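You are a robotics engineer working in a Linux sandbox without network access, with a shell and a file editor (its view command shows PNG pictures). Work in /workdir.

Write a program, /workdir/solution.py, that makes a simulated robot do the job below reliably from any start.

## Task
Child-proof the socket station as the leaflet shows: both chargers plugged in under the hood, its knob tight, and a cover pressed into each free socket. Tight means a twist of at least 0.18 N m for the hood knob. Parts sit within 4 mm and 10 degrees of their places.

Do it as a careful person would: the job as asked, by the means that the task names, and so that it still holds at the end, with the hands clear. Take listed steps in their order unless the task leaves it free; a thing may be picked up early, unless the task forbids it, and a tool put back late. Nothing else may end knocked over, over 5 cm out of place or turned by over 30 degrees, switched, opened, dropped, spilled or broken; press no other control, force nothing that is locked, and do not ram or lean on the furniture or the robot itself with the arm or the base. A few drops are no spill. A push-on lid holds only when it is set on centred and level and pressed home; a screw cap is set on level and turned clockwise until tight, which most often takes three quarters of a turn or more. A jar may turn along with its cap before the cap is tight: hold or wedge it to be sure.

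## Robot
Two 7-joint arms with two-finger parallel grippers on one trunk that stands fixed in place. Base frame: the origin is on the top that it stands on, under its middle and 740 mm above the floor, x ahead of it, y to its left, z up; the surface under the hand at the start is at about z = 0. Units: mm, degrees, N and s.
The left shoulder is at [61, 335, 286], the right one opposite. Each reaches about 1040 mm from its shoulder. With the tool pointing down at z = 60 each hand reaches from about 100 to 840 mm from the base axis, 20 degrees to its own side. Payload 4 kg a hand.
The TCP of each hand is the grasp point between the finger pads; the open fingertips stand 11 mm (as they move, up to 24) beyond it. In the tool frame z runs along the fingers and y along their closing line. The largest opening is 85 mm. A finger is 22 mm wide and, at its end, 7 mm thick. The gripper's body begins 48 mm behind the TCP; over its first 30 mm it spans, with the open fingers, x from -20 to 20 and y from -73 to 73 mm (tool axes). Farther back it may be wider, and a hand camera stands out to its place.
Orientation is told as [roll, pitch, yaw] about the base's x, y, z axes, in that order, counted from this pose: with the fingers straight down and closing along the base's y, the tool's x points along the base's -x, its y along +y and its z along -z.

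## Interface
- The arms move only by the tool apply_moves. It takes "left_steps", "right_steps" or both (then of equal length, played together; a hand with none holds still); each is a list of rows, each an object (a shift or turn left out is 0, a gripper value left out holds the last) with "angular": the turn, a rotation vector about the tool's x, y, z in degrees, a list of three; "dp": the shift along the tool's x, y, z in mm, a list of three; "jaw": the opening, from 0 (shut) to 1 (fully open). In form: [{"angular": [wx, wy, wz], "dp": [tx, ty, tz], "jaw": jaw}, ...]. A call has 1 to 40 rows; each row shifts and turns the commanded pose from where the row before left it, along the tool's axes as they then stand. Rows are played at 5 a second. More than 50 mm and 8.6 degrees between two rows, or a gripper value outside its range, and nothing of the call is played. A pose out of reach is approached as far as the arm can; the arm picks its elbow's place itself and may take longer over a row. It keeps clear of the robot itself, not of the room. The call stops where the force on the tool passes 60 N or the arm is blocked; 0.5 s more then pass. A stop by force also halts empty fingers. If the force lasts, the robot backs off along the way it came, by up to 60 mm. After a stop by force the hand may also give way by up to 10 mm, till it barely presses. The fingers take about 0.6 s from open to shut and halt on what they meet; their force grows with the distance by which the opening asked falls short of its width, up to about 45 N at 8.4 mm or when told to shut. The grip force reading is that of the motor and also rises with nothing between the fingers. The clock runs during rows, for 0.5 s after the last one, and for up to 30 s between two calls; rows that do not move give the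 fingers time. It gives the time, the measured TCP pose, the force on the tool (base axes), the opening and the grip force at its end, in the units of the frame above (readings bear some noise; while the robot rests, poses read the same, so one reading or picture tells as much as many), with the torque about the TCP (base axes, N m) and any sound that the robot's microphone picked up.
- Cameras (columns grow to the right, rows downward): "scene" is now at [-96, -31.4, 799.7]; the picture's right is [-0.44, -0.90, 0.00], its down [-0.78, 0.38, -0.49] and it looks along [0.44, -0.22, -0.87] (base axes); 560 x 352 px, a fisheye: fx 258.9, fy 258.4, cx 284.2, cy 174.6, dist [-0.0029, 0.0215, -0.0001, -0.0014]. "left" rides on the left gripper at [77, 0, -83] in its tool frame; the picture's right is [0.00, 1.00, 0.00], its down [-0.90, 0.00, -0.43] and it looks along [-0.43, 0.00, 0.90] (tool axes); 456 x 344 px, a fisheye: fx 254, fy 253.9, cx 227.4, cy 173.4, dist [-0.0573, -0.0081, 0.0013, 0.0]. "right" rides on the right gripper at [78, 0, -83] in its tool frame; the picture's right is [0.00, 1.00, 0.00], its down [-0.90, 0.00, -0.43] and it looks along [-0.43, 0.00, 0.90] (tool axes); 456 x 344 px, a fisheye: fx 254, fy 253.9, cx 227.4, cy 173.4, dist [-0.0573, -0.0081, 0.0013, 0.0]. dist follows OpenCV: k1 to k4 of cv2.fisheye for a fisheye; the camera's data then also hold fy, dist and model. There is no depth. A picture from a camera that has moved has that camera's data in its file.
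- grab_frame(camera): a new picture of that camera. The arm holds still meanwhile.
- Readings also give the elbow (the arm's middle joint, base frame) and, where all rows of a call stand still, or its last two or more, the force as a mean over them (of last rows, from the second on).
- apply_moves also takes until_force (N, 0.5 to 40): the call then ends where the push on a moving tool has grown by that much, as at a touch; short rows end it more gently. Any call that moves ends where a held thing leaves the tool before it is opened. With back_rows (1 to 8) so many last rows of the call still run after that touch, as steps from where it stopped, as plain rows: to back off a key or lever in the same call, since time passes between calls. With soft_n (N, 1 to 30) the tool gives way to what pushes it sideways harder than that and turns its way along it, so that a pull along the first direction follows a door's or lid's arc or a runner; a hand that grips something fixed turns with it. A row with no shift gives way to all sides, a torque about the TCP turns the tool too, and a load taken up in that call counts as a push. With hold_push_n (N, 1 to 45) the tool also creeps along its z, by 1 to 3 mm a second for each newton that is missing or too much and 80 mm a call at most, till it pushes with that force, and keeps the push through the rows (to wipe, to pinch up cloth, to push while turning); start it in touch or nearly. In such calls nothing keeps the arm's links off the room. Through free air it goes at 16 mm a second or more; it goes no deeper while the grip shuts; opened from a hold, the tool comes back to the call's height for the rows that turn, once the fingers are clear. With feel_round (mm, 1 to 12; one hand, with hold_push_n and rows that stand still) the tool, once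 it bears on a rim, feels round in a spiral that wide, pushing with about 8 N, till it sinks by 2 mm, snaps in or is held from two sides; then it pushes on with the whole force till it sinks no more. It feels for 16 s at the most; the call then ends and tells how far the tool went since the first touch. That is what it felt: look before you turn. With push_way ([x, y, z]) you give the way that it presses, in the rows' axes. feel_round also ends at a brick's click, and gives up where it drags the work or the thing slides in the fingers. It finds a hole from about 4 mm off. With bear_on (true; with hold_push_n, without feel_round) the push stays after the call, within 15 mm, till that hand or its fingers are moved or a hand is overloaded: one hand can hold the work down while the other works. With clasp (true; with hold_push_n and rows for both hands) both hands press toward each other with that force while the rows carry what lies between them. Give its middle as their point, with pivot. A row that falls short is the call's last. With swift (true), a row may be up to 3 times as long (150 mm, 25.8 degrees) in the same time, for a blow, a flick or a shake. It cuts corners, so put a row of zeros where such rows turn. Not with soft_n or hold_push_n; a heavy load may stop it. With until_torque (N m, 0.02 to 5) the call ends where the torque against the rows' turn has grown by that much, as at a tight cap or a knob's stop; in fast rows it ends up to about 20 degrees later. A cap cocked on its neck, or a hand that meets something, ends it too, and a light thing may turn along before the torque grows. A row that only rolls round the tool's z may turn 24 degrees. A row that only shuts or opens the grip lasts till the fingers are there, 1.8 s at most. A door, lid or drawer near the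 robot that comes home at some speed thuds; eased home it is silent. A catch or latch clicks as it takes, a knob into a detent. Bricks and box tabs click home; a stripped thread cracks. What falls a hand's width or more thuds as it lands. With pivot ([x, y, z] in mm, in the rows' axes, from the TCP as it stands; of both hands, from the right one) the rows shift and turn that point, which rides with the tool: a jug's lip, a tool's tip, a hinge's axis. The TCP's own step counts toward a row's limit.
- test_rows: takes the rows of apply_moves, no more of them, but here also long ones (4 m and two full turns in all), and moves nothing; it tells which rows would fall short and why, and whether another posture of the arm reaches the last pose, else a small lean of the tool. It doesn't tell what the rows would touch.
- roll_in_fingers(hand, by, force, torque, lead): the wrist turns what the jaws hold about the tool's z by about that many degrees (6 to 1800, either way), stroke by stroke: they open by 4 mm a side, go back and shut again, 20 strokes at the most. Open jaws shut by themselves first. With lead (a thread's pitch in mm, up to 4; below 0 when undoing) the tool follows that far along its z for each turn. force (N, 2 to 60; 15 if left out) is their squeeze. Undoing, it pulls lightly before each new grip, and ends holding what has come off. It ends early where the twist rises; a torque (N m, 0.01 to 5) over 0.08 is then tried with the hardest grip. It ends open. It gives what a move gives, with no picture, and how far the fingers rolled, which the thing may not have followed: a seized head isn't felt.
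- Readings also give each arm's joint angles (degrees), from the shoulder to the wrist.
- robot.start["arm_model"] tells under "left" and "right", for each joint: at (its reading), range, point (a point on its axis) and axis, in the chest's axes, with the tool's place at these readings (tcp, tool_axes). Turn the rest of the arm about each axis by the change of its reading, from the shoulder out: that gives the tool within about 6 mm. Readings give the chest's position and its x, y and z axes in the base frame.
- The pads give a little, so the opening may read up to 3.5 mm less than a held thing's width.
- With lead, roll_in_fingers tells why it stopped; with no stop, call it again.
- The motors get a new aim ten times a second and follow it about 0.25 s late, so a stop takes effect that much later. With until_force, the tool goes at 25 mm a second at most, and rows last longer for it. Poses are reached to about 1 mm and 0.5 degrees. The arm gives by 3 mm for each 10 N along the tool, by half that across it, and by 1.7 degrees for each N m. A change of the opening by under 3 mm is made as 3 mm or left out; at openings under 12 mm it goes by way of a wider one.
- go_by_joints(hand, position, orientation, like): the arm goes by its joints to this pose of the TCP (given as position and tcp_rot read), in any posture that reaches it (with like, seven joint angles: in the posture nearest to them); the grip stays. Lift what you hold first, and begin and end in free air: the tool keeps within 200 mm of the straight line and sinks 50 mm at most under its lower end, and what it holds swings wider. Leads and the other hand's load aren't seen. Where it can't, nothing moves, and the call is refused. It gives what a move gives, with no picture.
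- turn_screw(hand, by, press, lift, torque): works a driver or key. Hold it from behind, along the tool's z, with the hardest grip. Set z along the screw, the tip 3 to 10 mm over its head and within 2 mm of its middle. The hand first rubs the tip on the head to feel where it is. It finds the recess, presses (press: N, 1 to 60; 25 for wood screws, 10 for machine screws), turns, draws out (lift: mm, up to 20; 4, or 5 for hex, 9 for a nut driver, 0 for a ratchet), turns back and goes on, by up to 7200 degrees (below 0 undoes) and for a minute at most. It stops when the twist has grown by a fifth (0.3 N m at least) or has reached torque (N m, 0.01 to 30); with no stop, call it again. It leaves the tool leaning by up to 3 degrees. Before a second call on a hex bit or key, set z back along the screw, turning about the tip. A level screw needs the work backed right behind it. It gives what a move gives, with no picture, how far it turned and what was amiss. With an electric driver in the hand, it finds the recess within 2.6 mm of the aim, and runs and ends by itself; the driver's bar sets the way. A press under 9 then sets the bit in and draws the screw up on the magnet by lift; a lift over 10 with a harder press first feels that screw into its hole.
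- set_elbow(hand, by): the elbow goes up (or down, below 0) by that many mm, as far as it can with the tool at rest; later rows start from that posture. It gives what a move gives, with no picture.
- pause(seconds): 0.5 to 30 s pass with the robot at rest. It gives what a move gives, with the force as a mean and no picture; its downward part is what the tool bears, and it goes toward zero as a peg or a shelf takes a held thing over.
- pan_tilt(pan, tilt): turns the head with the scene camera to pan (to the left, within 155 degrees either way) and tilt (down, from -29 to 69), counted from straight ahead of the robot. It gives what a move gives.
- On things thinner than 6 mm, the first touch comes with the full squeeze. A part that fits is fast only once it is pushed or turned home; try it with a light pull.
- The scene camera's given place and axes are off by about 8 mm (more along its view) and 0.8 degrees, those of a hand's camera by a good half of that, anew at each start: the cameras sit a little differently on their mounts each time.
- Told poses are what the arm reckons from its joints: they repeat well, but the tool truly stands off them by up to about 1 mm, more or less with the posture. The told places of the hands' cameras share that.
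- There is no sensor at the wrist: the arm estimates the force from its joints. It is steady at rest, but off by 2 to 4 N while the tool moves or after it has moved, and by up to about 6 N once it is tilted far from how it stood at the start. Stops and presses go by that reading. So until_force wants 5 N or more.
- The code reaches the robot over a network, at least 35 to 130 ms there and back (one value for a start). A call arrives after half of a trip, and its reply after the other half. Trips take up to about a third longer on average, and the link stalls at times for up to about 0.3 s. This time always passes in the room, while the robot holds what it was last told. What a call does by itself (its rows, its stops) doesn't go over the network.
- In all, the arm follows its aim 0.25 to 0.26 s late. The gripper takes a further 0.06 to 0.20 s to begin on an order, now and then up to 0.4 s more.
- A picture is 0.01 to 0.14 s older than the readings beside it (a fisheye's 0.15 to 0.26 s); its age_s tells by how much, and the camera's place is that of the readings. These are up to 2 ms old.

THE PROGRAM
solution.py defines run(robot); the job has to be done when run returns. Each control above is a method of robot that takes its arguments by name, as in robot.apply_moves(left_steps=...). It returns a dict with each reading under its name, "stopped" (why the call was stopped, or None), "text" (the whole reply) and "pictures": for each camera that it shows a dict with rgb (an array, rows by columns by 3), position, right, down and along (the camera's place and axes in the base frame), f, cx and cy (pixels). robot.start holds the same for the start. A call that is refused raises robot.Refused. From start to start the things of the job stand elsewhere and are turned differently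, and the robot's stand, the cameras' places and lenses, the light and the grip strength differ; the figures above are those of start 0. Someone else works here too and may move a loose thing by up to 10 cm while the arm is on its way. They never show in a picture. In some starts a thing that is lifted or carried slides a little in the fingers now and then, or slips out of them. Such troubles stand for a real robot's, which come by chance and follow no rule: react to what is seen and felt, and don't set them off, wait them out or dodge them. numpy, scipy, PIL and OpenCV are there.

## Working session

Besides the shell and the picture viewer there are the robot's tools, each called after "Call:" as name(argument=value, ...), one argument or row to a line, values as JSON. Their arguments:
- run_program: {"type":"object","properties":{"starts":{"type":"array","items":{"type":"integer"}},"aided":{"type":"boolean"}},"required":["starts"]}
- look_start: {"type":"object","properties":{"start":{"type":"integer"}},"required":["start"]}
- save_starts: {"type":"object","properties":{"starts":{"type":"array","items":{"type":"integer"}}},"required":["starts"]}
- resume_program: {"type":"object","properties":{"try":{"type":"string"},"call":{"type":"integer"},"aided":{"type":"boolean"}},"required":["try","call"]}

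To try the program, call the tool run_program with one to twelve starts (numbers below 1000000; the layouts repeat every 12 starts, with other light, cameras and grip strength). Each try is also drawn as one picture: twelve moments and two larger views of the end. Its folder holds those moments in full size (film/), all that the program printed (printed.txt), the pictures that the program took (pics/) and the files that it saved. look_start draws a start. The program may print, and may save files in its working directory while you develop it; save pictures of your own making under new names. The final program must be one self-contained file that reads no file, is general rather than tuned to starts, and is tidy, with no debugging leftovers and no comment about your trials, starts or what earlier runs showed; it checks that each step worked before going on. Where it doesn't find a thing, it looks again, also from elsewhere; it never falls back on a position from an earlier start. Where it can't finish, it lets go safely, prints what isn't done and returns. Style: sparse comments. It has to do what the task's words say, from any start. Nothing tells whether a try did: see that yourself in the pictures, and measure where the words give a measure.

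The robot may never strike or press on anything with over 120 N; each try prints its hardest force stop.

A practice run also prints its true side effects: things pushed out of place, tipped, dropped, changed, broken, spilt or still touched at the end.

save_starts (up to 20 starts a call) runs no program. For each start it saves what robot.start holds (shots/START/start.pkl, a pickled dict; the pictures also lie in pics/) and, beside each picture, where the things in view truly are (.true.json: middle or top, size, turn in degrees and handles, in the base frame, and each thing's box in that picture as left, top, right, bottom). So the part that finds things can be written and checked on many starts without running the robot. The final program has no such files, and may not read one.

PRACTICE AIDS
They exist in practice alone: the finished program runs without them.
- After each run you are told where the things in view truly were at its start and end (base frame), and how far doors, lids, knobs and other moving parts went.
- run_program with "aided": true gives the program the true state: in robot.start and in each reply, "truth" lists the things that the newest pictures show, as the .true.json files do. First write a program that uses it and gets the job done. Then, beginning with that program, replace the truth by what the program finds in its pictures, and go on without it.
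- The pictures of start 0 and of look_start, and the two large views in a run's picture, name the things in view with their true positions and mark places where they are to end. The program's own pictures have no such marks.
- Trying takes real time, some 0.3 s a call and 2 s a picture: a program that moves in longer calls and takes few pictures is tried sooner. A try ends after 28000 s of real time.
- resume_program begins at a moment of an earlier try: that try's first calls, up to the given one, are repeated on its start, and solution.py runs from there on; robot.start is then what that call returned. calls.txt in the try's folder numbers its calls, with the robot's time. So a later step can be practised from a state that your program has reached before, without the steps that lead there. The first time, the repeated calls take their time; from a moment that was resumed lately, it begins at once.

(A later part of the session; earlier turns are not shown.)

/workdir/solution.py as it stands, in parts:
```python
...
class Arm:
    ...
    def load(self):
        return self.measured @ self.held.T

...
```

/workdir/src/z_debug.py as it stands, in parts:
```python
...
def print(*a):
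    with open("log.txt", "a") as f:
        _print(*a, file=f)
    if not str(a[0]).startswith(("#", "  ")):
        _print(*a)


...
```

Call:
run_program(
  starts=[200,201,202,203,204,205,206,207,208,209,210,211],
)

```text
start 200: the program ran to its end; ended at 846 s after 403 calls; force stops 0; side effects: none; picture: runs/036_start200/film.png
truly, at the start (base frame, mm): charger hood middle [346.0, 321.0, 25.0], turned -98.0 degrees; wall charger middle [330.0, 240.0, 34.0], turned -89.0 degrees; wall charger middle [274.0, 239.0, 34.0], turned -89.0 degrees; socket cover middle [218.0, 238.0, 21.0], turned -89.0 degrees; socket cover middle [162.0, 236.0, 21.0], turned -89.0 degrees; socket cover middle [323.0, -339.0, 21.0], turned -98.0 degrees; socket cover middle [268.0, -331.0, 21.0], turned -98.0 degrees; socket cover middle [212.0, -324.0, 21.0], turned -98.0 degrees; socket cover middle [157.0, -317.0, 21.0], turned -98.0 degrees; hood knob middle [212.0, 340.0, 9.0], turned 164.0 degrees; socket leaflet middle [565.0, -39.0, 133.0], turned -95.0 degrees; plug rail middle [246.0, 238.0, 11.0], turned -89.0 degrees; plug rail middle [240.0, -328.0, 11.0], turned -98.0 degrees
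truly, at the end (base frame, mm): charger hood middle [270.0, 122.0, 59.0], turned -90.0 degrees; wall charger middle [300.0, 123.0, 46.0], turned 0.0 degrees; wall charger middle [240.0, 123.0, 46.0], turned 179.0 degrees; socket cover middle [240.0, 55.0, 33.0], turned 0.0 degrees; socket cover middle [300.0, 55.0, 33.0], turned -180.0 degrees; socket cover middle [300.0, -180.0, 33.0], turned 0.0 degrees; socket cover middle [240.0, -240.0, 33.0], turned 0.0 degrees; socket cover middle [300.0, -240.0, 33.0], turned 0.0 degrees; socket cover middle [240.0, -180.0, 33.0], turned 180.0 degrees; hood knob middle [270.0, 123.0, 93.0], turned 38.0 degrees
The station is child-proofed.

start 201: the program ran to its end; ended at 897 s after 435 calls; force stops 0; side effects: none; picture: runs/036_start201/film.png
truly, at the start (base frame, mm): charger hood middle [344.0, 327.0, 25.0], turned -101.0 degrees; wall charger middle [399.0, 190.0, 34.0], turned -102.0 degrees; wall charger middle [345.0, 202.0, 34.0], turned -102.0 degrees; socket cover middle [290.0, 213.0, 21.0], turned -102.0 degrees; socket cover middle [235.0, 225.0, 21.0], turned -102.0 degrees; socket cover middle [386.0, -421.0, 21.0], turned -110.0 degrees; socket cover middle [334.0, -401.0, 21.0], turned -110.0 degrees; socket cover middle [281.0, -382.0, 21.0], turned -110.0 degrees; socket cover middle [228.0, -362.0, 21.0], turned -110.0 degrees; hood knob middle [139.0, 263.0, 9.0], turned -172.0 degrees; socket leaflet middle [559.0, -126.0, 133.0], turned -88.0 degrees; plug rail middle [317.0, 207.0, 11.0], turned -102.0 degrees; plug rail middle [307.0, -392.0, 11.0], turned -110.0 degrees
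truly, at the end (base frame, mm): charger hood middle [270.0, 122.0, 59.0], turned -91.0 degrees; wall charger middle [300.0, 123.0, 46.0], turned 180.0 degrees; wall charger middle [240.0, 123.0, 46.0], turned 0.0 degrees; socket cover middle [240.0, -240.0, 33.0], turned 180.0 degrees; socket cover middle [300.0, 55.0, 33.0], turned -1.0 degrees; socket cover middle [240.0, 55.0, 33.0], turned -180.0 degrees; socket cover middle [300.0, -180.0, 33.0], turned 0.0 degrees; socket cover middle [240.0, -180.0, 34.0], turned 0.0 degrees; socket cover middle [300.0, -240.0, 33.0], turned 0.0 degrees; hood knob middle [270.0, 123.0, 93.0], turned 119.0 degrees
The station is child-proofed.

start 202: the program ran to its end; ended at 833 s after 413 calls; force stops 0; side effects: none; picture: runs/036_start202/film.png
truly, at the start (base frame, mm): charger hood middle [323.0, 338.0, 25.0], turned -73.0 degrees; wall charger middle [315.0, 238.0, 34.0], turned -85.0 degrees; wall charger middle [259.0, 233.0, 34.0], turned -85.0 degrees; socket cover middle [204.0, 229.0, 21.0], turned -85.0 degrees; socket cover middle [148.0, 225.0, 21.0], turned -85.0 degrees; socket cover middle [397.0, -366.0, 21.0], turned -89.0 degrees; socket cover middle [341.0, -367.0, 21.0], turned -89.0 degrees; socket cover middle [285.0, -368.0, 21.0], turned -89.0 degrees; socket cover middle [229.0, -368.0, 21.0], turned -89.0 degrees; hood knob middle [216.0, 321.0, 9.0], turned 176.0 degrees; socket leaflet middle [576.0, -62.0, 133.0], turned -85.0 degrees; plug rail middle [232.0, 231.0, 11.0], turned -85.0 degrees; plug rail middle [313.0, -367.0, 11.0], turned -89.0 degrees
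truly, at the end (base frame, mm): charger hood middle [271.0, 124.0, 59.0], turned -90.0 degrees; wall charger middle [240.0, 123.0, 46.0], turned -180.0 degrees; wall charger middle [300.0, 123.0, 46.0], turned -180.0 degrees; socket cover middle [240.0, 55.0, 33.0], turned 0.0 degrees; socket cover middle [300.0, -180.0, 33.0], turned 1.0 degrees; socket cover middle [300.0, 55.0, 33.0], turned 179.0 degrees; socket cover middle [240.0, -180.0, 33.0], turned -1.0 degrees; socket cover middle [300.0, -240.0, 33.0], turned 0.0 degrees; socket cover middle [240.0, -240.0, 33.0], turned 1.0 degrees; hood knob middle [270.0, 123.0, 93.0], turned 80.0 degrees
The station is child-proofed.

start 203: the program ran to its end; ended at 907 s after 430 calls; force stops 0; side effects: none; picture: runs/036_start203/film.png
truly, at the start (base frame, mm): charger hood middle [305.0, 355.0, 25.0], turned -96.0 degrees; wall charger middle [376.0, 238.0, 34.0], turned -91.0 degrees; wall charger middle [320.0, 239.0, 34.0], turned -91.0 degrees; socket cover middle [264.0, 239.0, 21.0], turned -91.0 degrees; socket cover middle [208.0, 240.0, 21.0], turned -91.0 degrees; socket cover middle [328.0, -365.0, 21.0], turned -105.0 degrees; socket cover middle [274.0, -350.0, 21.0], turned -105.0 degrees; socket cover middle [220.0, -335.0, 21.0], turned -105.0 degrees; socket cover middle [166.0, -320.0, 21.0], turned -105.0 degrees; hood knob middle [178.0, 324.0, 9.0], turned 155.0 degrees; socket leaflet middle [556.0, 8.0, 133.0], turned -96.0 degrees; plug rail middle [292.0, 239.0, 11.0], turned -91.0 degrees; plug rail middle [247.0, -342.0, 11.0], turned -105.0 degrees
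truly, at the end (base frame, mm): charger hood middle [270.0, 123.0, 59.0], turned -90.0 degrees; wall charger middle [300.0, 123.0, 46.0], turned 180.0 degrees; wall charger middle [240.0, 123.0, 46.0], turned 179.0 degrees; socket cover middle [240.0, 55.0, 33.0], turned 0.0 degrees; socket cover middle [300.0, -180.0, 33.0], turned 0.0 degrees; socket cover middle [300.0, 55.0, 33.0], turned 0.0 degrees; socket cover middle [240.0, -240.0, 33.0], turned 0.0 degrees; socket cover middle [300.0, -240.0, 33.0], turned 1.0 degrees; socket cover middle [240.0, -180.0, 33.0], turned -179.0 degrees; hood knob middle [270.0, 123.0, 93.0], turned 151.0 degrees
The station is child-proofed.

start 204: the program ran to its end; ended at 853 s after 416 calls; force stops 0; side effects: none; picture: runs/036_start204/film.png
truly, at the start (base frame, mm): charger hood middle [371.0, 318.0, 25.0], turned -106.0 degrees; wall charger middle [343.0, 223.0, 34.0], turned -82.0 degrees; wall charger middle [287.0, 215.0, 34.0], turned -82.0 degrees; socket cover middle [232.0, 208.0, 21.0], turned -82.0 degrees; socket cover middle [176.0, 200.0, 21.0], turned -82.0 degrees; socket cover middle [306.0, -402.0, 21.0], turned -123.0 degrees; socket cover middle [259.0, -372.0, 21.0], turned -123.0 degrees; socket cover middle [212.0, -341.0, 21.0], turned -123.0 degrees; socket cover middle [165.0, -310.0, 21.0], turned -123.0 degrees; hood knob middle [77.0, 180.0, 9.0], turned 156.0 degrees; socket leaflet middle [557.0, -97.0, 133.0], turned -85.0 degrees; plug rail middle [260.0, 212.0, 11.0], turned -82.0 degrees; plug rail middle [236.0, -356.0, 11.0], turned -123.0 degrees
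truly, at the end (base frame, mm): charger hood middle [270.0, 122.0, 59.0], turned -90.0 degrees; wall charger middle [300.0, 123.0, 46.0], turned 0.0 degrees; wall charger middle [240.0, 123.0, 46.0], turned 180.0 degrees; socket cover middle [300.0, 55.0, 33.0], turned -1.0 degrees; socket cover middle [240.0, 55.0, 33.0], turned -180.0 degrees; socket cover middle [300.0, -180.0, 33.0], turned 1.0 degrees; socket cover middle [300.0, -240.0, 33.0], turned 0.0 degrees; socket cover middle [240.0, -240.0, 33.0], turned 1.0 degrees; socket cover middle [240.0, -180.0, 33.0], turned -179.0 degrees; hood knob middle [270.0, 123.0, 93.0], turned 130.0 degrees
The station is child-proofed.

start 205: the program ran to its end; ended at 1001 s after 488 calls; force stops 0; side effects: none; picture: runs/036_start205/film.png
truly, at the start (base frame, mm): charger hood middle [379.0, 328.0, 25.0], turned -95.0 degrees; wall charger middle [342.0, 212.0, 34.0], turned -96.0 degrees; wall charger middle [287.0, 218.0, 34.0], turned -96.0 degrees; socket cover middle [231.0, 223.0, 21.0], turned -96.0 degrees; socket cover middle [175.0, 229.0, 21.0], turned -96.0 degrees; socket cover middle [358.0, -336.0, 21.0], turned -88.0 degrees; socket cover middle [302.0, -338.0, 21.0], turned -88.0 degrees; socket cover middle [246.0, -340.0, 21.0], turned -88.0 degrees; socket cover middle [191.0, -342.0, 21.0], turned -88.0 degrees; hood knob middle [289.0, 311.0, 9.0], turned 172.0 degrees; socket leaflet middle [561.0, 24.0, 133.0], turned -85.0 degrees; plug rail middle [259.0, 221.0, 11.0], turned -96.0 degrees; plug rail middle [274.0, -339.0, 11.0], turned -88.0 degrees
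truly, at the end (base frame, mm): charger hood middle [271.0, 123.0, 59.0], turned -90.0 degrees; wall charger middle [240.0, 123.0, 46.0], turned 180.0 degrees; wall charger middle [300.0, 123.0, 46.0], turned 180.0 degrees; socket cover middle [240.0, 55.0, 33.0], turned 0.0 degrees; socket cover middle [300.0, -180.0, 33.0], turned -1.0 degrees; socket cover middle [300.0, 55.0, 33.0], turned 179.0 degrees; socket cover middle [300.0, -240.0, 33.0], turned 0.0 degrees; socket cover middle [240.0, -240.0, 33.0], turned 0.0 degrees; socket cover middle [240.0, -180.0, 33.0], turned 180.0 degrees; hood knob middle [270.0, 123.0, 93.0], turned 87.0 degrees
Setback: the cover slipped out of the fingers.
The station is child-proofed.

start 206: the program ran to its end; ended at 815 s after 399 calls; force stops 0; side effects: none; picture: runs/036_start206/film.png
truly, at the start (base frame, mm): charger hood middle [353.0, 350.0, 25.0], turned -108.0 degrees; wall charger middle [382.0, 201.0, 34.0], turned -99.0 degrees; wall charger middle [326.0, 209.0, 34.0], turned -99.0 degrees; socket cover middle [271.0, 218.0, 21.0], turned -99.0 degrees; socket cover middle [216.0, 227.0, 21.0], turned -99.0 degrees; socket cover middle [378.0, -379.0, 21.0], turned -102.0 degrees; socket cover middle [323.0, -367.0, 21.0], turned -102.0 degrees; socket cover middle [269.0, -356.0, 21.0], turned -102.0 degrees; socket cover middle [214.0, -344.0, 21.0], turned -102.0 degrees; hood knob middle [157.0, 296.0, 9.0], turned 157.0 degrees; socket leaflet middle [565.0, -48.0, 133.0], turned -85.0 degrees; plug rail middle [299.0, 214.0, 11.0], turned -99.0 degrees; plug rail middle [296.0, -362.0, 11.0], turned -102.0 degrees
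truly, at the end (base frame, mm): charger hood middle [270.0, 123.0, 59.0], turned -90.0 degrees; wall charger middle [300.0, 123.0, 46.0], turned -180.0 degrees; wall charger middle [240.0, 123.0, 46.0], turned 1.0 degrees; socket cover middle [240.0, -180.0, 33.0], turned 180.0 degrees; socket cover middle [300.0, 55.0, 33.0], turned 1.0 degrees; socket cover middle [300.0, -180.0, 34.0], turned -1.0 degrees; socket cover middle [240.0, 55.0, 33.0], turned -180.0 degrees; socket cover middle [240.0, -240.0, 33.0], turned 1.0 degrees; socket cover middle [300.0, -240.0, 33.0], turned 0.0 degrees; hood knob middle [270.0, 123.0, 93.0], turned 112.0 degrees
The station is child-proofed.

start 207: the program ran to its end; ended at 854 s after 407 calls; force stops 0; side effects: none; picture: runs/036_start207/film.png
truly, at the start (base frame, mm): charger hood middle [361.0, 313.0, 25.0], turned -81.0 degrees; wall charger middle [346.0, 234.0, 34.0], turned -92.0 degrees; wall charger middle [290.0, 236.0, 34.0], turned -92.0 degrees; socket cover middle [234.0, 238.0, 21.0], turned -92.0 degrees; socket cover middle [178.0, 239.0, 21.0], turned -92.0 degrees; socket cover middle [362.0, -376.0, 21.0], turned -101.0 degrees; socket cover middle [307.0, -366.0, 21.0], turned -101.0 degrees; socket cover middle [252.0, -355.0, 21.0], turned -101.0 degrees; socket cover middle [197.0, -344.0, 21.0], turned -101.0 degrees; hood knob middle [187.0, 346.0, 9.0], turned 143.0 degrees; socket leaflet middle [558.0, -114.0, 133.0], turned -94.0 degrees; plug rail middle [262.0, 237.0, 11.0], turned -92.0 degrees; plug rail middle [280.0, -360.0, 11.0], turned -101.0 degrees
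truly, at the end (base frame, mm): charger hood middle [269.0, 122.0, 59.0], turned -90.0 degrees; wall charger middle [240.0, 123.0, 46.0], turned 180.0 degrees; wall charger middle [300.0, 123.0, 46.0], turned 180.0 degrees; socket cover middle [300.0, -180.0, 33.0], turned 0.0 degrees; socket cover middle [300.0, 55.0, 33.0], turned 0.0 degrees; socket cover middle [240.0, 55.0, 33.0], turned -1.0 degrees; socket cover middle [300.0, -240.0, 34.0], turned 0.0 degrees; socket cover middle [240.0, -240.0, 33.0], turned -1.0 degrees; socket cover middle [240.0, -180.0, 33.0], turned 0.0 degrees; hood knob middle [270.0, 123.0, 93.0], turned -156.0 degrees
The station is child-proofed.

start 208: the program ran to its end; ended at 901 s after 428 calls; force stops 0; side effects: none; picture: runs/036_start208/film.png
truly, at the start (base frame, mm): charger hood middle [396.0, 321.0, 25.0], turned -115.0 degrees; wall charger middle [378.0, 231.0, 34.0], turned -91.0 degrees; wall charger middle [322.0, 232.0, 34.0], turned -91.0 degrees; socket cover middle [266.0, 232.0, 21.0], turned -91.0 degrees; socket cover middle [210.0, 233.0, 21.0], turned -91.0 degrees; socket cover middle [376.0, -378.0, 21.0], turned -98.0 degrees; socket cover middle [320.0, -371.0, 21.0], turned -98.0 degrees; socket cover middle [265.0, -363.0, 21.0], turned -98.0 degrees; socket cover middle [209.0, -355.0, 21.0], turned -98.0 degrees; hood knob middle [109.0, 217.0, 9.0], turned -152.0 degrees; socket leaflet middle [566.0, -88.0, 133.0], turned -100.0 degrees; plug rail middle [294.0, 232.0, 11.0], turned -91.0 degrees; plug rail middle [293.0, -367.0, 11.0], turned -98.0 degrees
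truly, at the end (base frame, mm): charger hood middle [270.0, 122.0, 59.0], turned -90.0 degrees; wall charger middle [300.0, 123.0, 46.0], turned 180.0 degrees; wall charger middle [240.0, 123.0, 46.0], turned 180.0 degrees; socket cover middle [300.0, 55.0, 34.0], turned 0.0 degrees; socket cover middle [240.0, 55.0, 33.0], turned 0.0 degrees; socket cover middle [300.0, -180.0, 33.0], turned 0.0 degrees; socket cover middle [240.0, -180.0, 33.0], turned 0.0 degrees; socket cover middle [240.0, -240.0, 33.0], turned 0.0 degrees; socket cover middle [300.0, -240.0, 33.0], turned 0.0 degrees; hood knob middle [270.0, 123.0, 93.0], turned -156.0 degrees
The station is child-proofed.

start 209: the program ran to its end; ended at 889 s after 436 calls; force stops 0; side effects: none; picture: runs/036_start209/film.png
truly, at the start (base frame, mm): charger hood middle [395.0, 266.0, 25.0], turned -108.0 degrees; wall charger middle [260.0, 230.0, 34.0], turned -77.0 degrees; wall charger middle [205.0, 218.0, 34.0], turned -77.0 degrees; socket cover middle [151.0, 205.0, 21.0], turned -77.0 degrees; socket cover middle [96.0, 193.0, 21.0], turned -77.0 degrees; socket cover middle [323.0, -401.0, 21.0], turned -100.0 degrees; socket cover middle [268.0, -391.0, 21.0], turned -100.0 degrees; socket cover middle [213.0, -381.0, 21.0], turned -100.0 degrees; socket cover middle [158.0, -371.0, 21.0], turned -100.0 degrees; hood knob middle [207.0, 329.0, 9.0], turned 170.0 degrees; socket leaflet middle [534.0, -36.0, 133.0], turned -84.0 degrees; plug rail middle [178.0, 212.0, 11.0], turned -77.0 degrees; plug rail middle [241.0, -386.0, 11.0], turned -100.0 degrees
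truly, at the end (base frame, mm): charger hood middle [271.0, 123.0, 59.0], turned -90.0 degrees; wall charger middle [240.0, 123.0, 46.0], turned -180.0 degrees; wall charger middle [300.0, 123.0, 46.0], turned -180.0 degrees; socket cover middle [300.0, 55.0, 33.0], turned 0.0 degrees; socket cover middle [240.0, 55.0, 33.0], turned 0.0 degrees; socket cover middle [300.0, -180.0, 33.0], turned 0.0 degrees; socket cover middle [300.0, -240.0, 33.0], turned 1.0 degrees; socket cover middle [240.0, -240.0, 33.0], turned -180.0 degrees; socket cover middle [240.0, -180.0, 33.0], turned -180.0 degrees; hood knob middle [270.0, 123.0, 93.0], turned 16.0 degrees
The station is child-proofed.

start 210: the program ran to its end; ended at 862 s after 410 calls; force stops 0; side effects: none; picture: runs/036_start210/film.png
truly, at the start (base frame, mm): charger hood middle [310.0, 345.0, 25.0], turned -65.0 degrees; wall charger middle [342.0, 231.0, 34.0], turned -84.0 degrees; wall charger middle [286.0, 225.0, 34.0], turned -84.0 degrees; socket cover middle [231.0, 218.0, 21.0], turned -84.0 degrees; socket cover middle [175.0, 212.0, 21.0], turned -84.0 degrees; socket cover middle [355.0, -343.0, 21.0], turned -60.0 degrees; socket cover middle [307.0, -371.0, 21.0], turned -60.0 degrees; socket cover middle [258.0, -399.0, 21.0], turned -60.0 degrees; socket cover middle [210.0, -427.0, 21.0], turned -60.0 degrees; hood knob middle [165.0, 319.0, 9.0], turned 171.0 degrees; socket leaflet middle [555.0, -14.0, 133.0], turned -81.0 degrees; plug rail middle [258.0, 222.0, 11.0], turned -84.0 degrees; plug rail middle [282.0, -385.0, 11.0], turned -60.0 degrees
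truly, at the end (base frame, mm): charger hood middle [270.0, 122.0, 59.0], turned -90.0 degrees; wall charger middle [240.0, 123.0, 46.0], turned 180.0 degrees; wall charger middle [300.0, 123.0, 46.0], turned 180.0 degrees; socket cover middle [300.0, -180.0, 34.0], turned 0.0 degrees; socket cover middle [240.0, 55.0, 33.0], turned 0.0 degrees; socket cover middle [300.0, 55.0, 33.0], turned -1.0 degrees; socket cover middle [300.0, -240.0, 33.0], turned 1.0 degrees; socket cover middle [240.0, -180.0, 33.0], turned -1.0 degrees; socket cover middle [240.0, -240.0, 33.0], turned -1.0 degrees; hood knob middle [270.0, 123.0, 93.0], turned 151.0 degrees
The station is child-proofed.

start 211: the program ran to its end; ended at 847 s after 408 calls; force stops 0; side effects: none; picture: runs/036_start211/film.png
truly, at the start (base frame, mm): charger hood middle [313.0, 322.0, 25.0], turned -115.0 degrees; wall charger middle [301.0, 227.0, 34.0], turned -80.0 degrees; wall charger middle [246.0, 218.0, 34.0], turned -80.0 degrees; socket cover middle [191.0, 208.0, 21.0], turned -80.0 degrees; socket cover middle [136.0, 199.0, 21.0], turned -80.0 degrees; socket cover middle [330.0, -341.0, 21.0], turned -56.0 degrees; socket cover middle [283.0, -372.0, 21.0], turned -56.0 degrees; socket cover middle [236.0, -403.0, 21.0], turned -56.0 degrees; socket cover middle [190.0, -434.0, 21.0], turned -56.0 degrees; hood knob middle [186.0, 333.0, 9.0], turned 145.0 degrees; socket leaflet middle [578.0, -64.0, 133.0], turned -106.0 degrees; plug rail middle [219.0, 213.0, 11.0], turned -80.0 degrees; plug rail middle [260.0, -388.0, 11.0], turned -56.0 degrees
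truly, at the end (base frame, mm): charger hood middle [271.0, 123.0, 59.0], turned -90.0 degrees; wall charger middle [240.0, 123.0, 46.0], turned 180.0 degrees; wall charger middle [300.0, 123.0, 46.0], turned 179.0 degrees; socket cover middle [240.0, 55.0, 33.0], turned 0.0 degrees; socket cover middle [300.0, -180.0, 33.0], turned 0.0 degrees; socket cover middle [300.0, 55.0, 33.0], turned 1.0 degrees; socket cover middle [300.0, -240.0, 33.0], turned -1.0 degrees; socket cover middle [240.0, -240.0, 33.0], turned 1.0 degrees; socket cover middle [240.0, -180.0, 33.0], turned -1.0 degrees; hood knob middle [270.0, 123.0, 93.0], turned -171.0 degrees
The station is child-proofed.
```

View /workdir/runs/036_start205/film.png

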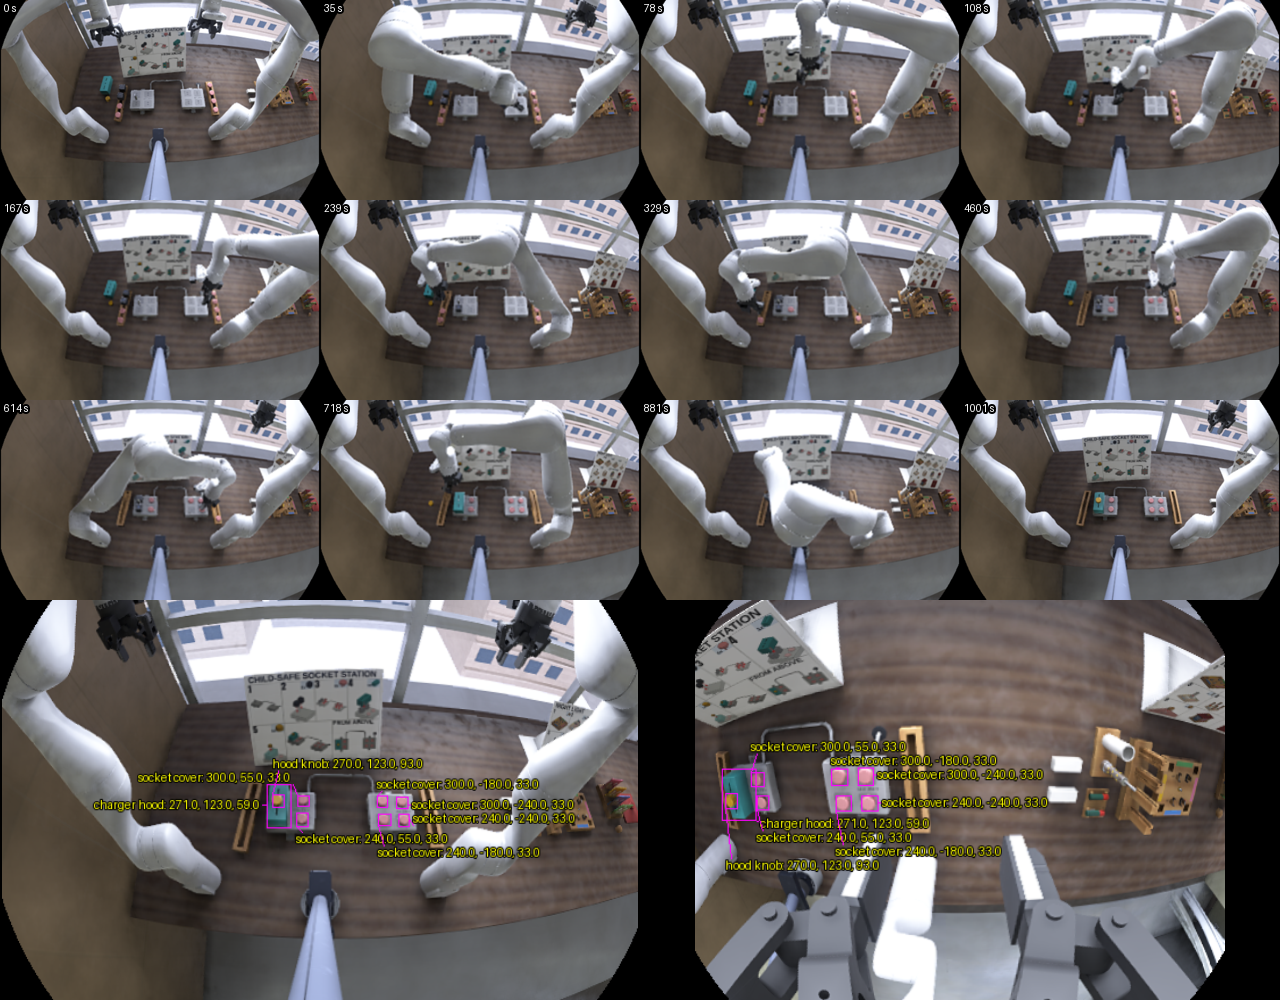

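```bash
cd /workdir; ls runs/036_start206 runs/036_start206/film | head -40; ls runs/036_start206/pics | tail -3; tail -22 runs/036_start206/calls.txt | cut -c1-200; grep -h "twists" runs/03[2-5]*/log.txt | sed -E 's/np.float64//g' | cut -c1-90 | tail -12; grep -h "press top" runs/03[2-5]*/log.txt | awk '{print $4, $5}' | sort | uniq -c
```

```text
runs/036_start206:
calls.txt
film
film.png
pics
printed.txt
solution.py

runs/036_start206/film:
00_0s.png
01_25s.png
02_63s.png
03_92s.png
04_131s.png
05_168s.png
06_238s.png
07_296s.png
08_367s.png
09_458s.png
10_672s.png
11_815s.png
420_right.png
442_right.json
442_right.png
378 606.0 s apply_moves
379 607.9 s apply_moves
380 610.1 s apply_moves
381 611.4 s apply_moves
382 613.0 s apply_moves
383 619.8 s go_by_joints
384 622.5 s apply_moves
385 671.8 s roll_in_fingers
386 729.7 s roll_in_fingers
387 794.7 s roll_in_fingers
388 796.0 s apply_moves
389 797.0 s apply_moves
390 798.0 s apply_moves
391 798.9 s apply_moves
392 799.9 s apply_moves
393 801.0 s apply_moves
394 802.6 s apply_moves
395 803.6 s pause
396 803.7 s grab_frame
397 804.7 s apply_moves
398 811.8 s go_by_joints
399 815.4 s go_by_joints
   twists [0.54, 0.56, 0.63, 0.56]
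   twists [0.56, 0.62, 0.38, 0.62]
   twists [0.28, 0.39, 0.31, 0.49]
   twists [0.54, 0.55, 0.45, 0.48]
   twists [0.62, 0.5, 0.36, 0.54]
   twists [0.4, 0.08, 0.22, 0.42]
   twists [0.57, 0.57, 0.42, 0.66]
   twists [0.52, 0.41, 0.51, 0.45]
   twists [0.51, 0.65, 0.88, 0.85]
   twists [0.48, 0.54, 0.6, 0.64]
   twists [0.33, 0.11, 0.47, 0.42]
   twists [0.47, 0.52, 0.67, 0.78]
      1 False 0.1
      2 False 0.6
      1 False 0.8
      1 False 15.5
      1 True -0.1
      1 True -0.5
      3 True 0.0
      4 True 0.1
      9 True 0.2
      6 True 0.3
      1 True 0.4
      1 True 0.5
      2 True 0.7
      1 True 0.8
      1 True 1.2
      1 True 1.6
```

```bash
cd /workdir; cmp solution.py dev/final_v1.py && echo same; python3 -c "
import json,glob
f=sorted(glob.glob('shots/*/pics/*scene*.true.json'))[0]; d=json.load(open(f)); print(str(d)[:400])"
```

```text
same
{'time_s': 0.0, 'things': [{'name': 'charger hood', 'centre': [371.0, 318.0, 25.0], 'size': [54.0, 112.0, 50.0], 'yaw': -106.0, 'tilt': 0, 'foot_top_z': [0.0, 50.0], 'box': [124, 199, 147, 236]}, {'name': 'wall charger', 'centre': [343.0, 223.0, 34.0], 'size': [36.0, 34.0, 53.0], 'yaw': -82.0, 'tilt': 0, 'foot_top_z': [7.0, 60.0], 'box': [150, 205, 166, 220]}, {'name': 'wall charger', 'centre': [2
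```

Call:
run_program(
  starts=[3001,4142,5283,6424,7565,8706,9847,10988,12129,13270,14411,15552],
)

```text
start 3001: the program ran to its end; ended at 901 s after 443 calls; force stops 1, the hardest at 60 N; side effects: none; picture: runs/037_start3001/film.png
truly, at the start (base frame, mm): charger hood middle [379.0, 328.0, 25.0], turned -95.0 degrees; wall charger middle [342.0, 212.0, 34.0], turned -96.0 degrees; wall charger middle [287.0, 218.0, 34.0], turned -96.0 degrees; socket cover middle [231.0, 224.0, 21.0], turned -96.0 degrees; socket cover middle [175.0, 230.0, 21.0], turned -96.0 degrees; socket cover middle [359.0, -336.0, 21.0], turned -88.0 degrees; socket cover middle [303.0, -338.0, 21.0], turned -88.0 degrees; socket cover middle [247.0, -340.0, 21.0], turned -88.0 degrees; socket cover middle [191.0, -342.0, 21.0], turned -88.0 degrees; hood knob middle [289.0, 311.0, 9.0], turned 172.0 degrees; socket leaflet middle [561.0, 24.0, 133.0], turned -85.0 degrees; plug rail middle [259.0, 221.0, 11.0], turned -96.0 degrees; plug rail middle [275.0, -339.0, 11.0], turned -88.0 degrees
truly, at the end (base frame, mm): charger hood middle [271.0, 123.0, 59.0], turned -90.0 degrees; wall charger middle [240.0, 123.0, 46.0], turned -180.0 degrees; wall charger middle [300.0, 123.0, 46.0], turned -180.0 degrees; socket cover middle [300.0, 55.0, 33.0], turned 0.0 degrees; socket cover middle [300.0, -180.0, 34.0], turned 0.0 degrees; socket cover middle [240.0, 55.0, 33.0], turned 0.0 degrees; socket cover middle [300.0, -240.0, 33.0], turned 0.0 degrees; socket cover middle [240.0, -240.0, 33.0], turned 180.0 degrees; socket cover middle [240.0, -180.0, 33.0], turned -179.0 degrees; hood knob middle [270.0, 123.0, 93.0], turned 46.0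 degrees
The station is child-proofed.

start 4142: the program ran to its end; ended at 1028 s after 524 calls; force stops 0; side effects: none; picture: runs/037_start4142/film.png
truly, at the start (base frame, mm): charger hood middle [353.0, 349.0, 25.0], turned -108.0 degrees; wall charger middle [382.0, 201.0, 34.0], turned -99.0 degrees; wall charger middle [326.0, 209.0, 34.0], turned -99.0 degrees; socket cover middle [271.0, 218.0, 21.0], turned -99.0 degrees; socket cover middle [216.0, 227.0, 21.0], turned -99.0 degrees; socket cover middle [378.0, -379.0, 21.0], turned -102.0 degrees; socket cover middle [323.0, -368.0, 21.0], turned -102.0 degrees; socket cover middle [269.0, -356.0, 21.0], turned -102.0 degrees; socket cover middle [214.0, -344.0, 21.0], turned -102.0 degrees; hood knob middle [157.0, 296.0, 9.0], turned 157.0 degrees; plug rail middle [299.0, 214.0, 11.0], turned -99.0 degrees; socket leaflet middle [565.0, -49.0, 133.0], turned -85.0 degrees; plug rail middle [296.0, -362.0, 11.0], turned -102.0 degrees
truly, at the end (base frame, mm): charger hood middle [270.0, 124.0, 59.0], turned 90.0 degrees; socket cover middle [240.0, -180.0, 33.0], turned 180.0 degrees; socket cover middle [300.0, 55.0, 33.0], turned 0.0 degrees; socket cover middle [300.0, -180.0, 33.0], turned -1.0 degrees; socket cover middle [240.0, 55.0, 33.0], turned -179.0 degrees; socket cover middle [240.0, -240.0, 33.0], turned -1.0 degrees; socket cover middle [300.0, -240.0, 33.0], turned 0.0 degrees; hood knob middle [270.0, 123.0, 93.0], turned -145.0 degrees
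Setback: the hood slipped out of the fingers.
Setback: the hood slipped out of the fingers.
The station is child-proofed.

start 5283: the program ran to its end; ended at 858 s after 403 calls; force stops 0; side effects: none; picture: runs/037_start5283/film.png
truly, at the start (base frame, mm): charger hood middle [361.0, 313.0, 25.0], turned -81.0 degrees; wall charger middle [346.0, 234.0, 34.0], turned -92.0 degrees; wall charger middle [290.0, 236.0, 34.0], turned -92.0 degrees; socket cover middle [234.0, 238.0, 21.0], turned -92.0 degrees; socket cover middle [178.0, 239.0, 21.0], turned -92.0 degrees; socket cover middle [362.0, -376.0, 21.0], turned -101.0 degrees; socket cover middle [307.0, -366.0, 21.0], turned -101.0 degrees; socket cover middle [252.0, -355.0, 21.0], turned -101.0 degrees; socket cover middle [197.0, -344.0, 21.0], turned -101.0 degrees; hood knob middle [187.0, 346.0, 9.0], turned 143.0 degrees; socket leaflet middle [558.0, -114.0, 133.0], turned -94.0 degrees; plug rail middle [262.0, 237.0, 11.0], turned -92.0 degrees; plug rail middle [280.0, -360.0, 11.0], turned -101.0 degrees
truly, at the end (base frame, mm): charger hood middle [271.0, 123.0, 59.0], turned -90.0 degrees; wall charger middle [240.0, 123.0, 46.0], turned 180.0 degrees; wall charger middle [300.0, 123.0, 46.0], turned 180.0 degrees; socket cover middle [300.0, -180.0, 33.0], turned 1.0 degrees; socket cover middle [240.0, 55.0, 33.0], turned -1.0 degrees; socket cover middle [300.0, 55.0, 33.0], turned 0.0 degrees; socket cover middle [300.0, -240.0, 33.0], turned 1.0 degrees; socket cover middle [240.0, -240.0, 33.0], turned -1.0 degrees; socket cover middle [240.0, -180.0, 33.0], turned 0.0 degrees; hood knob middle [270.0, 123.0, 93.0], turned 139.0 degrees
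The station is child-proofed.

start 6424: the program ran to its end; ended at 1222 s after 632 calls; force stops 0; side effects: none; picture: runs/037_start6424/film.png
truly, at the start (base frame, mm): charger hood middle [396.0, 321.0, 25.0], turned -115.0 degrees; wall charger middle [378.0, 231.0, 34.0], turned -91.0 degrees; wall charger middle [322.0, 232.0, 34.0], turned -91.0 degrees; socket cover middle [266.0, 232.0, 21.0], turned -91.0 degrees; socket cover middle [210.0, 233.0, 21.0], turned -91.0 degrees; socket cover middle [376.0, -378.0, 21.0], turned -98.0 degrees; socket cover middle [320.0, -371.0, 21.0], turned -98.0 degrees; socket cover middle [265.0, -363.0, 21.0], turned -98.0 degrees; socket cover middle [209.0, -355.0, 21.0], turned -98.0 degrees; hood knob middle [109.0, 217.0, 9.0], turned -152.0 degrees; socket leaflet middle [566.0, -88.0, 133.0], turned -100.0 degrees; plug rail middle [294.0, 232.0, 11.0], turned -91.0 degrees; plug rail middle [293.0, -367.0, 11.0], turned -98.0 degrees
truly, at the end (base frame, mm): charger hood middle [270.0, 122.0, 59.0], turned -90.0 degrees; wall charger middle [300.0, 123.0, 46.0], turned -180.0 degrees; wall charger middle [240.0, 123.0, 46.0], turned -180.0 degrees; socket cover middle [300.0, -240.0, 33.0], turned 179.0 degrees; socket cover middle [300.0, 55.0, 33.0], turned -179.0 degrees; socket cover middle [300.0, -180.0, 33.0], turned 180.0 degrees; socket cover middle [240.0, 55.0, 33.0], turned 0.0 degrees; socket cover middle [240.0, -180.0, 33.0], turned -179.0 degrees; socket cover middle [240.0, -240.0, 33.0], turned 180.0 degrees; hood knob middle [270.0, 123.0, 93.0], turned -42.0 degrees
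Setback: the cover is not where it was.
Setback: the cover's blades did not find the slots.
The station is child-proofed.

start 7565: the program ran to its end; ended at 979 s after 493 calls; force stops 0; side effects: none; picture: runs/037_start7565/film.png
truly, at the start (base frame, mm): charger hood middle [395.0, 266.0, 25.0], turned -108.0 degrees; wall charger middle [260.0, 230.0, 34.0], turned -77.0 degrees; wall charger middle [205.0, 218.0, 34.0], turned -77.0 degrees; socket cover middle [151.0, 205.0, 21.0], turned -77.0 degrees; socket cover middle [96.0, 193.0, 21.0], turned -77.0 degrees; socket cover middle [323.0, -401.0, 21.0], turned -100.0 degrees; socket cover middle [268.0, -391.0, 21.0], turned -100.0 degrees; socket cover middle [213.0, -381.0, 21.0], turned -100.0 degrees; socket cover middle [158.0, -371.0, 21.0], turned -100.0 degrees; hood knob middle [207.0, 329.0, 9.0], turned 170.0 degrees; socket leaflet middle [534.0, -36.0, 133.0], turned -84.0 degrees; plug rail middle [241.0, -386.0, 11.0], turned -100.0 degrees; plug rail middle [178.0, 212.0, 11.0], turned -77.0 degrees
truly, at the end (base frame, mm): charger hood middle [269.0, 123.0, 59.0], turned -90.0 degrees; wall charger middle [240.0, 123.0, 46.0], turned 180.0 degrees; wall charger middle [300.0, 123.0, 46.0], turned 180.0 degrees; socket cover middle [240.0, 55.0, 33.0], turned -1.0 degrees; socket cover middle [300.0, -180.0, 33.0], turned 0.0 degrees; socket cover middle [300.0, 55.0, 33.0], turned 1.0 degrees; socket cover middle [300.0, -240.0, 33.0], turned 1.0 degrees; socket cover middle [240.0, -240.0, 33.0], turned -180.0 degrees; socket cover middle [240.0, -180.0, 33.0], turned -179.0 degrees; hood knob middle [270.0, 123.0, 93.0], turned 42.0 degrees
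Setback: the hood slipped out of the fingers.
The station is child-proofed.

start 8706: the program ran to its end; ended at 832 s after 404 calls; force stops 0; side effects: none; picture: runs/037_start8706/film.png
truly, at the start (base frame, mm): charger hood middle [310.0, 345.0, 25.0], turned -65.0 degrees; wall charger middle [342.0, 231.0, 34.0], turned -84.0 degrees; wall charger middle [286.0, 225.0, 34.0], turned -84.0 degrees; socket cover middle [231.0, 219.0, 21.0], turned -84.0 degrees; socket cover middle [175.0, 212.0, 21.0], turned -84.0 degrees; socket cover middle [355.0, -343.0, 21.0], turned -60.0 degrees; socket cover middle [307.0, -371.0, 21.0], turned -60.0 degrees; socket cover middle [258.0, -399.0, 21.0], turned -60.0 degrees; socket cover middle [210.0, -427.0, 21.0], turned -60.0 degrees; hood knob middle [165.0, 319.0, 9.0], turned 171.0 degrees; socket leaflet middle [555.0, -13.0, 133.0], turned -81.0 degrees; plug rail middle [258.0, 222.0, 11.0], turned -84.0 degrees; plug rail middle [283.0, -385.0, 11.0], turned -60.0 degrees
truly, at the end (base frame, mm): charger hood middle [271.0, 124.0, 59.0], turned -90.0 degrees; wall charger middle [240.0, 123.0, 46.0], turned -180.0 degrees; wall charger middle [300.0, 123.0, 46.0], turned -180.0 degrees; socket cover middle [240.0, 55.0, 33.0], turned 180.0 degrees; socket cover middle [300.0, 55.0, 33.0], turned 0.0 degrees; socket cover middle [300.0, -180.0, 33.0], turned 0.0 degrees; socket cover middle [300.0, -240.0, 33.0], turned 1.0 degrees; socket cover middle [240.0, -180.0, 33.0], turned -1.0 degrees; socket cover middle [240.0, -240.0, 34.0], turned -1.0 degrees; hood knob middle [270.0, 123.0, 93.0], turned 168.0 degrees
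The station is child-proofed.

start 9847: the program ran to its end; ended at 836 s after 414 calls; force stops 0; side effects: none; picture: runs/037_start9847/film.png
truly, at the start (base frame, mm): charger hood middle [313.0, 322.0, 25.0], turned -115.0 degrees; wall charger middle [301.0, 227.0, 34.0], turned -80.0 degrees; wall charger middle [246.0, 218.0, 34.0], turned -80.0 degrees; socket cover middle [191.0, 208.0, 21.0], turned -80.0 degrees; socket cover middle [136.0, 199.0, 21.0], turned -80.0 degrees; socket cover middle [330.0, -341.0, 21.0], turned -56.0 degrees; socket cover middle [283.0, -372.0, 21.0], turned -56.0 degrees; socket cover middle [236.0, -403.0, 21.0], turned -56.0 degrees; socket cover middle [190.0, -434.0, 21.0], turned -56.0 degrees; hood knob middle [186.0, 333.0, 9.0], turned 145.0 degrees; socket leaflet middle [578.0, -64.0, 133.0], turned -106.0 degrees; plug rail middle [219.0, 213.0, 11.0], turned -80.0 degrees; plug rail middle [260.0, -388.0, 11.0], turned -56.0 degrees
truly, at the end (base frame, mm): charger hood middle [271.0, 123.0, 59.0], turned -90.0 degrees; wall charger middle [240.0, 123.0, 46.0], turned 180.0 degrees; wall charger middle [300.0, 123.0, 46.0], turned 180.0 degrees; socket cover middle [300.0, 55.0, 33.0], turned 179.0 degrees; socket cover middle [240.0, 55.0, 33.0], turned 0.0 degrees; socket cover middle [300.0, -180.0, 33.0], turned 0.0 degrees; socket cover middle [300.0, -240.0, 34.0], turned 0.0 degrees; socket cover middle [240.0, -240.0, 34.0], turned -1.0 degrees; socket cover middle [240.0, -180.0, 33.0], turned -1.0 degrees; hood knob middle [270.0, 123.0, 93.0], turned 169.0 degrees
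The station is child-proofed.

start 10988: the program ran to its end; ended at 1415 s after 677 calls; force stops 0; side effects: none; picture: runs/037_start10988/film.png
truly, at the start (base frame, mm): charger hood middle [346.0, 321.0, 25.0], turned -98.0 degrees; wall charger middle [330.0, 240.0, 34.0], turned -89.0 degrees; wall charger middle [274.0, 239.0, 34.0], turned -89.0 degrees; socket cover middle [218.0, 238.0, 21.0], turned -89.0 degrees; socket cover middle [162.0, 236.0, 21.0], turned -89.0 degrees; socket cover middle [323.0, -339.0, 21.0], turned -98.0 degrees; socket cover middle [268.0, -331.0, 21.0], turned -98.0 degrees; socket cover middle [212.0, -324.0, 21.0], turned -98.0 degrees; socket cover middle [157.0, -317.0, 21.0], turned -98.0 degrees; hood knob middle [212.0, 340.0, 9.0], turned 164.0 degrees; socket leaflet middle [565.0, -39.0, 133.0], turned -95.0 degrees; plug rail middle [240.0, -328.0, 11.0], turned -98.0 degrees; plug rail middle [246.0, 238.0, 11.0], turned -89.0 degrees
truly, at the end (base frame, mm): charger hood middle [269.0, 123.0, 59.0], turned -90.0 degrees; wall charger middle [300.0, 123.0, 46.0], turned 0.0 degrees; wall charger middle [240.0, 123.0, 46.0], turned 180.0 degrees; socket cover middle [300.0, 55.0, 33.0], turned -1.0 degrees; socket cover middle [300.0, -180.0, 33.0], turned 0.0 degrees; socket cover middle [240.0, -180.0, 33.0], turned -1.0 degrees; socket cover middle [240.0, -240.0, 33.0], turned 179.0 degrees; socket cover middle [300.0, -240.0, 33.0], turned 0.0 degrees; socket cover middle [240.0, 55.0, 33.0], turned 1.0 degrees; hood knob middle [270.0, 123.0, 93.0], turned 31.0 degrees
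Setback: the cover slipped out of the fingers.
Setback: the cover could not be taken.
Setback: the cover could not be taken.
Setback: the cover slipped out of the fingers.
The station is child-proofed.

start 12129: the program ran to its end; ended at 819 s after 407 calls; force stops 0; side effects: none; picture: runs/037_start12129/film.png
truly, at the start (base frame, mm): charger hood middle [344.0, 327.0, 25.0], turned -101.0 degrees; wall charger middle [399.0, 190.0, 34.0], turned -102.0 degrees; wall charger middle [345.0, 202.0, 34.0], turned -102.0 degrees; socket cover middle [290.0, 213.0, 21.0], turned -102.0 degrees; socket cover middle [235.0, 225.0, 21.0], turned -102.0 degrees; socket cover middle [386.0, -421.0, 21.0], turned -110.0 degrees; socket cover middle [334.0, -401.0, 21.0], turned -110.0 degrees; socket cover middle [281.0, -382.0, 21.0], turned -110.0 degrees; socket cover middle [228.0, -362.0, 21.0], turned -110.0 degrees; hood knob middle [139.0, 263.0, 9.0], turned -172.0 degrees; socket leaflet middle [559.0, -126.0, 133.0], turned -88.0 degrees; plug rail middle [317.0, 207.0, 11.0], turned -102.0 degrees; plug rail middle [307.0, -392.0, 11.0], turned -110.0 degrees
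truly, at the end (base frame, mm): charger hood middle [270.0, 122.0, 59.0], turned -90.0 degrees; wall charger middle [300.0, 123.0, 46.0], turned 179.0 degrees; wall charger middle [240.0, 123.0, 46.0], turned -1.0 degrees; socket cover middle [240.0, -240.0, 33.0], turned 180.0 degrees; socket cover middle [300.0, -180.0, 33.0], turned 0.0 degrees; socket cover middle [300.0, 55.0, 33.0], turned 0.0 degrees; socket cover middle [240.0, 55.0, 33.0], turned 180.0 degrees; socket cover middle [240.0, -180.0, 33.0], turned 0.0 degrees; socket cover middle [300.0, -240.0, 33.0], turned 0.0 degrees; hood knob middle [270.0, 123.0, 93.0], turned 176.0 degrees
The station is child-proofed.

start 13270: the program ran to its end; ended at 888 s after 432 calls; force stops 0; side effects: none; picture: runs/037_start13270/film.png
truly, at the start (base frame, mm): charger hood middle [323.0, 338.0, 25.0], turned -73.0 degrees; wall charger middle [315.0, 238.0, 34.0], turned -85.0 degrees; wall charger middle [259.0, 233.0, 34.0], turned -85.0 degrees; socket cover middle [204.0, 229.0, 21.0], turned -85.0 degrees; socket cover middle [148.0, 225.0, 21.0], turned -85.0 degrees; socket cover middle [397.0, -366.0, 21.0], turned -89.0 degrees; socket cover middle [341.0, -367.0, 21.0], turned -89.0 degrees; socket cover middle [285.0, -368.0, 21.0], turned -89.0 degrees; socket cover middle [229.0, -368.0, 21.0], turned -89.0 degrees; hood knob middle [216.0, 321.0, 9.0], turned 176.0 degrees; socket leaflet middle [576.0, -62.0, 133.0], turned -85.0 degrees; plug rail middle [313.0, -367.0, 11.0], turned -89.0 degrees; plug rail middle [232.0, 231.0, 11.0], turned -85.0 degrees
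truly, at the end (base frame, mm): charger hood middle [269.0, 122.0, 59.0], turned -90.0 degrees; wall charger middle [240.0, 123.0, 46.0], turned 180.0 degrees; wall charger middle [300.0, 123.0, 46.0], turned -180.0 degrees; socket cover middle [240.0, 55.0, 33.0], turned -1.0 degrees; socket cover middle [300.0, -240.0, 33.0], turned -1.0 degrees; socket cover middle [300.0, -180.0, 33.0], turned -1.0 degrees; socket cover middle [300.0, 55.0, 33.0], turned 0.0 degrees; socket cover middle [240.0, -180.0, 33.0], turned 0.0 degrees; socket cover middle [240.0, -240.0, 33.0], turned -180.0 degrees; hood knob middle [270.0, 123.0, 93.0], turned 71.0 degrees
The station is child-proofed.

start 14411: the program ran to its end; ended at 870 s after 420 calls; force stops 0; side effects: none; picture: runs/037_start14411/film.png
truly, at the start (base frame, mm): charger hood middle [305.0, 355.0, 25.0], turned -96.0 degrees; wall charger middle [376.0, 238.0, 34.0], turned -91.0 degrees; wall charger middle [320.0, 239.0, 34.0], turned -91.0 degrees; socket cover middle [264.0, 239.0, 21.0], turned -91.0 degrees; socket cover middle [208.0, 240.0, 21.0], turned -91.0 degrees; socket cover middle [328.0, -365.0, 21.0], turned -105.0 degrees; socket cover middle [274.0, -350.0, 21.0], turned -105.0 degrees; socket cover middle [220.0, -335.0, 21.0], turned -105.0 degrees; socket cover middle [166.0, -320.0, 21.0], turned -105.0 degrees; hood knob middle [178.0, 324.0, 9.0], turned 155.0 degrees; socket leaflet middle [556.0, 8.0, 133.0], turned -96.0 degrees; plug rail middle [292.0, 239.0, 11.0], turned -91.0 degrees; plug rail middle [247.0, -342.0, 11.0], turned -105.0 degrees
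truly, at the end (base frame, mm): charger hood middle [270.0, 122.0, 59.0], turned -90.0 degrees; wall charger middle [300.0, 123.0, 46.0], turned 180.0 degrees; wall charger middle [240.0, 123.0, 46.0], turned 180.0 degrees; socket cover middle [300.0, -180.0, 34.0], turned 0.0 degrees; socket cover middle [300.0, 55.0, 33.0], turned 0.0 degrees; socket cover middle [240.0, 55.0, 33.0], turned 0.0 degrees; socket cover middle [300.0, -240.0, 33.0], turned 1.0 degrees; socket cover middle [240.0, -240.0, 33.0], turned 0.0 degrees; socket cover middle [240.0, -180.0, 33.0], turned -180.0 degrees; hood knob middle [270.0, 123.0, 93.0], turned -172.0 degrees
The station is child-proofed.

start 15552: the program ran to its end; ended at 998 s after 483 calls; force stops 0; side effects: none; picture: runs/037_start15552/film.png
truly, at the start (base frame, mm): charger hood middle [371.0, 318.0, 25.0], turned -106.0 degrees; wall charger middle [343.0, 223.0, 34.0], turned -82.0 degrees; wall charger middle [287.0, 215.0, 34.0], turned -82.0 degrees; socket cover middle [232.0, 208.0, 21.0], turned -82.0 degrees; socket cover middle [176.0, 200.0, 21.0], turned -82.0 degrees; socket cover middle [306.0, -402.0, 21.0], turned -123.0 degrees; socket cover middle [259.0, -372.0, 21.0], turned -123.0 degrees; socket cover middle [212.0, -341.0, 21.0], turned -123.0 degrees; socket cover middle [165.0, -310.0, 21.0], turned -123.0 degrees; hood knob middle [77.0, 180.0, 9.0], turned 156.0 degrees; socket leaflet middle [557.0, -97.0, 133.0], turned -85.0 degrees; plug rail middle [260.0, 212.0, 11.0], turned -82.0 degrees; plug rail middle [236.0, -356.0, 11.0], turned -123.0 degrees
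truly, at the end (base frame, mm): charger hood middle [271.0, 123.0, 59.0], turned -90.0 degrees; wall charger middle [300.0, 123.0, 46.0], turned 0.0 degrees; wall charger middle [240.0, 123.0, 46.0], turned 180.0 degrees; socket cover middle [300.0, -180.0, 33.0], turned 0.0 degrees; socket cover middle [240.0, 55.0, 33.0], turned 0.0 degrees; socket cover middle [300.0, 55.0, 33.0], turned 179.0 degrees; socket cover middle [240.0, -240.0, 33.0], turned 0.0 degrees; socket cover middle [240.0, -180.0, 33.0], turned 1.0 degrees; socket cover middle [300.0, -240.0, 33.0], turned -179.0 degrees; hood knob middle [270.0, 123.0, 93.0], turned 134.0 degrees
Setback: the hood slipped out of the fingers.
Setback: the hood slipped out of the fingers.
The station is child-proofed.
```

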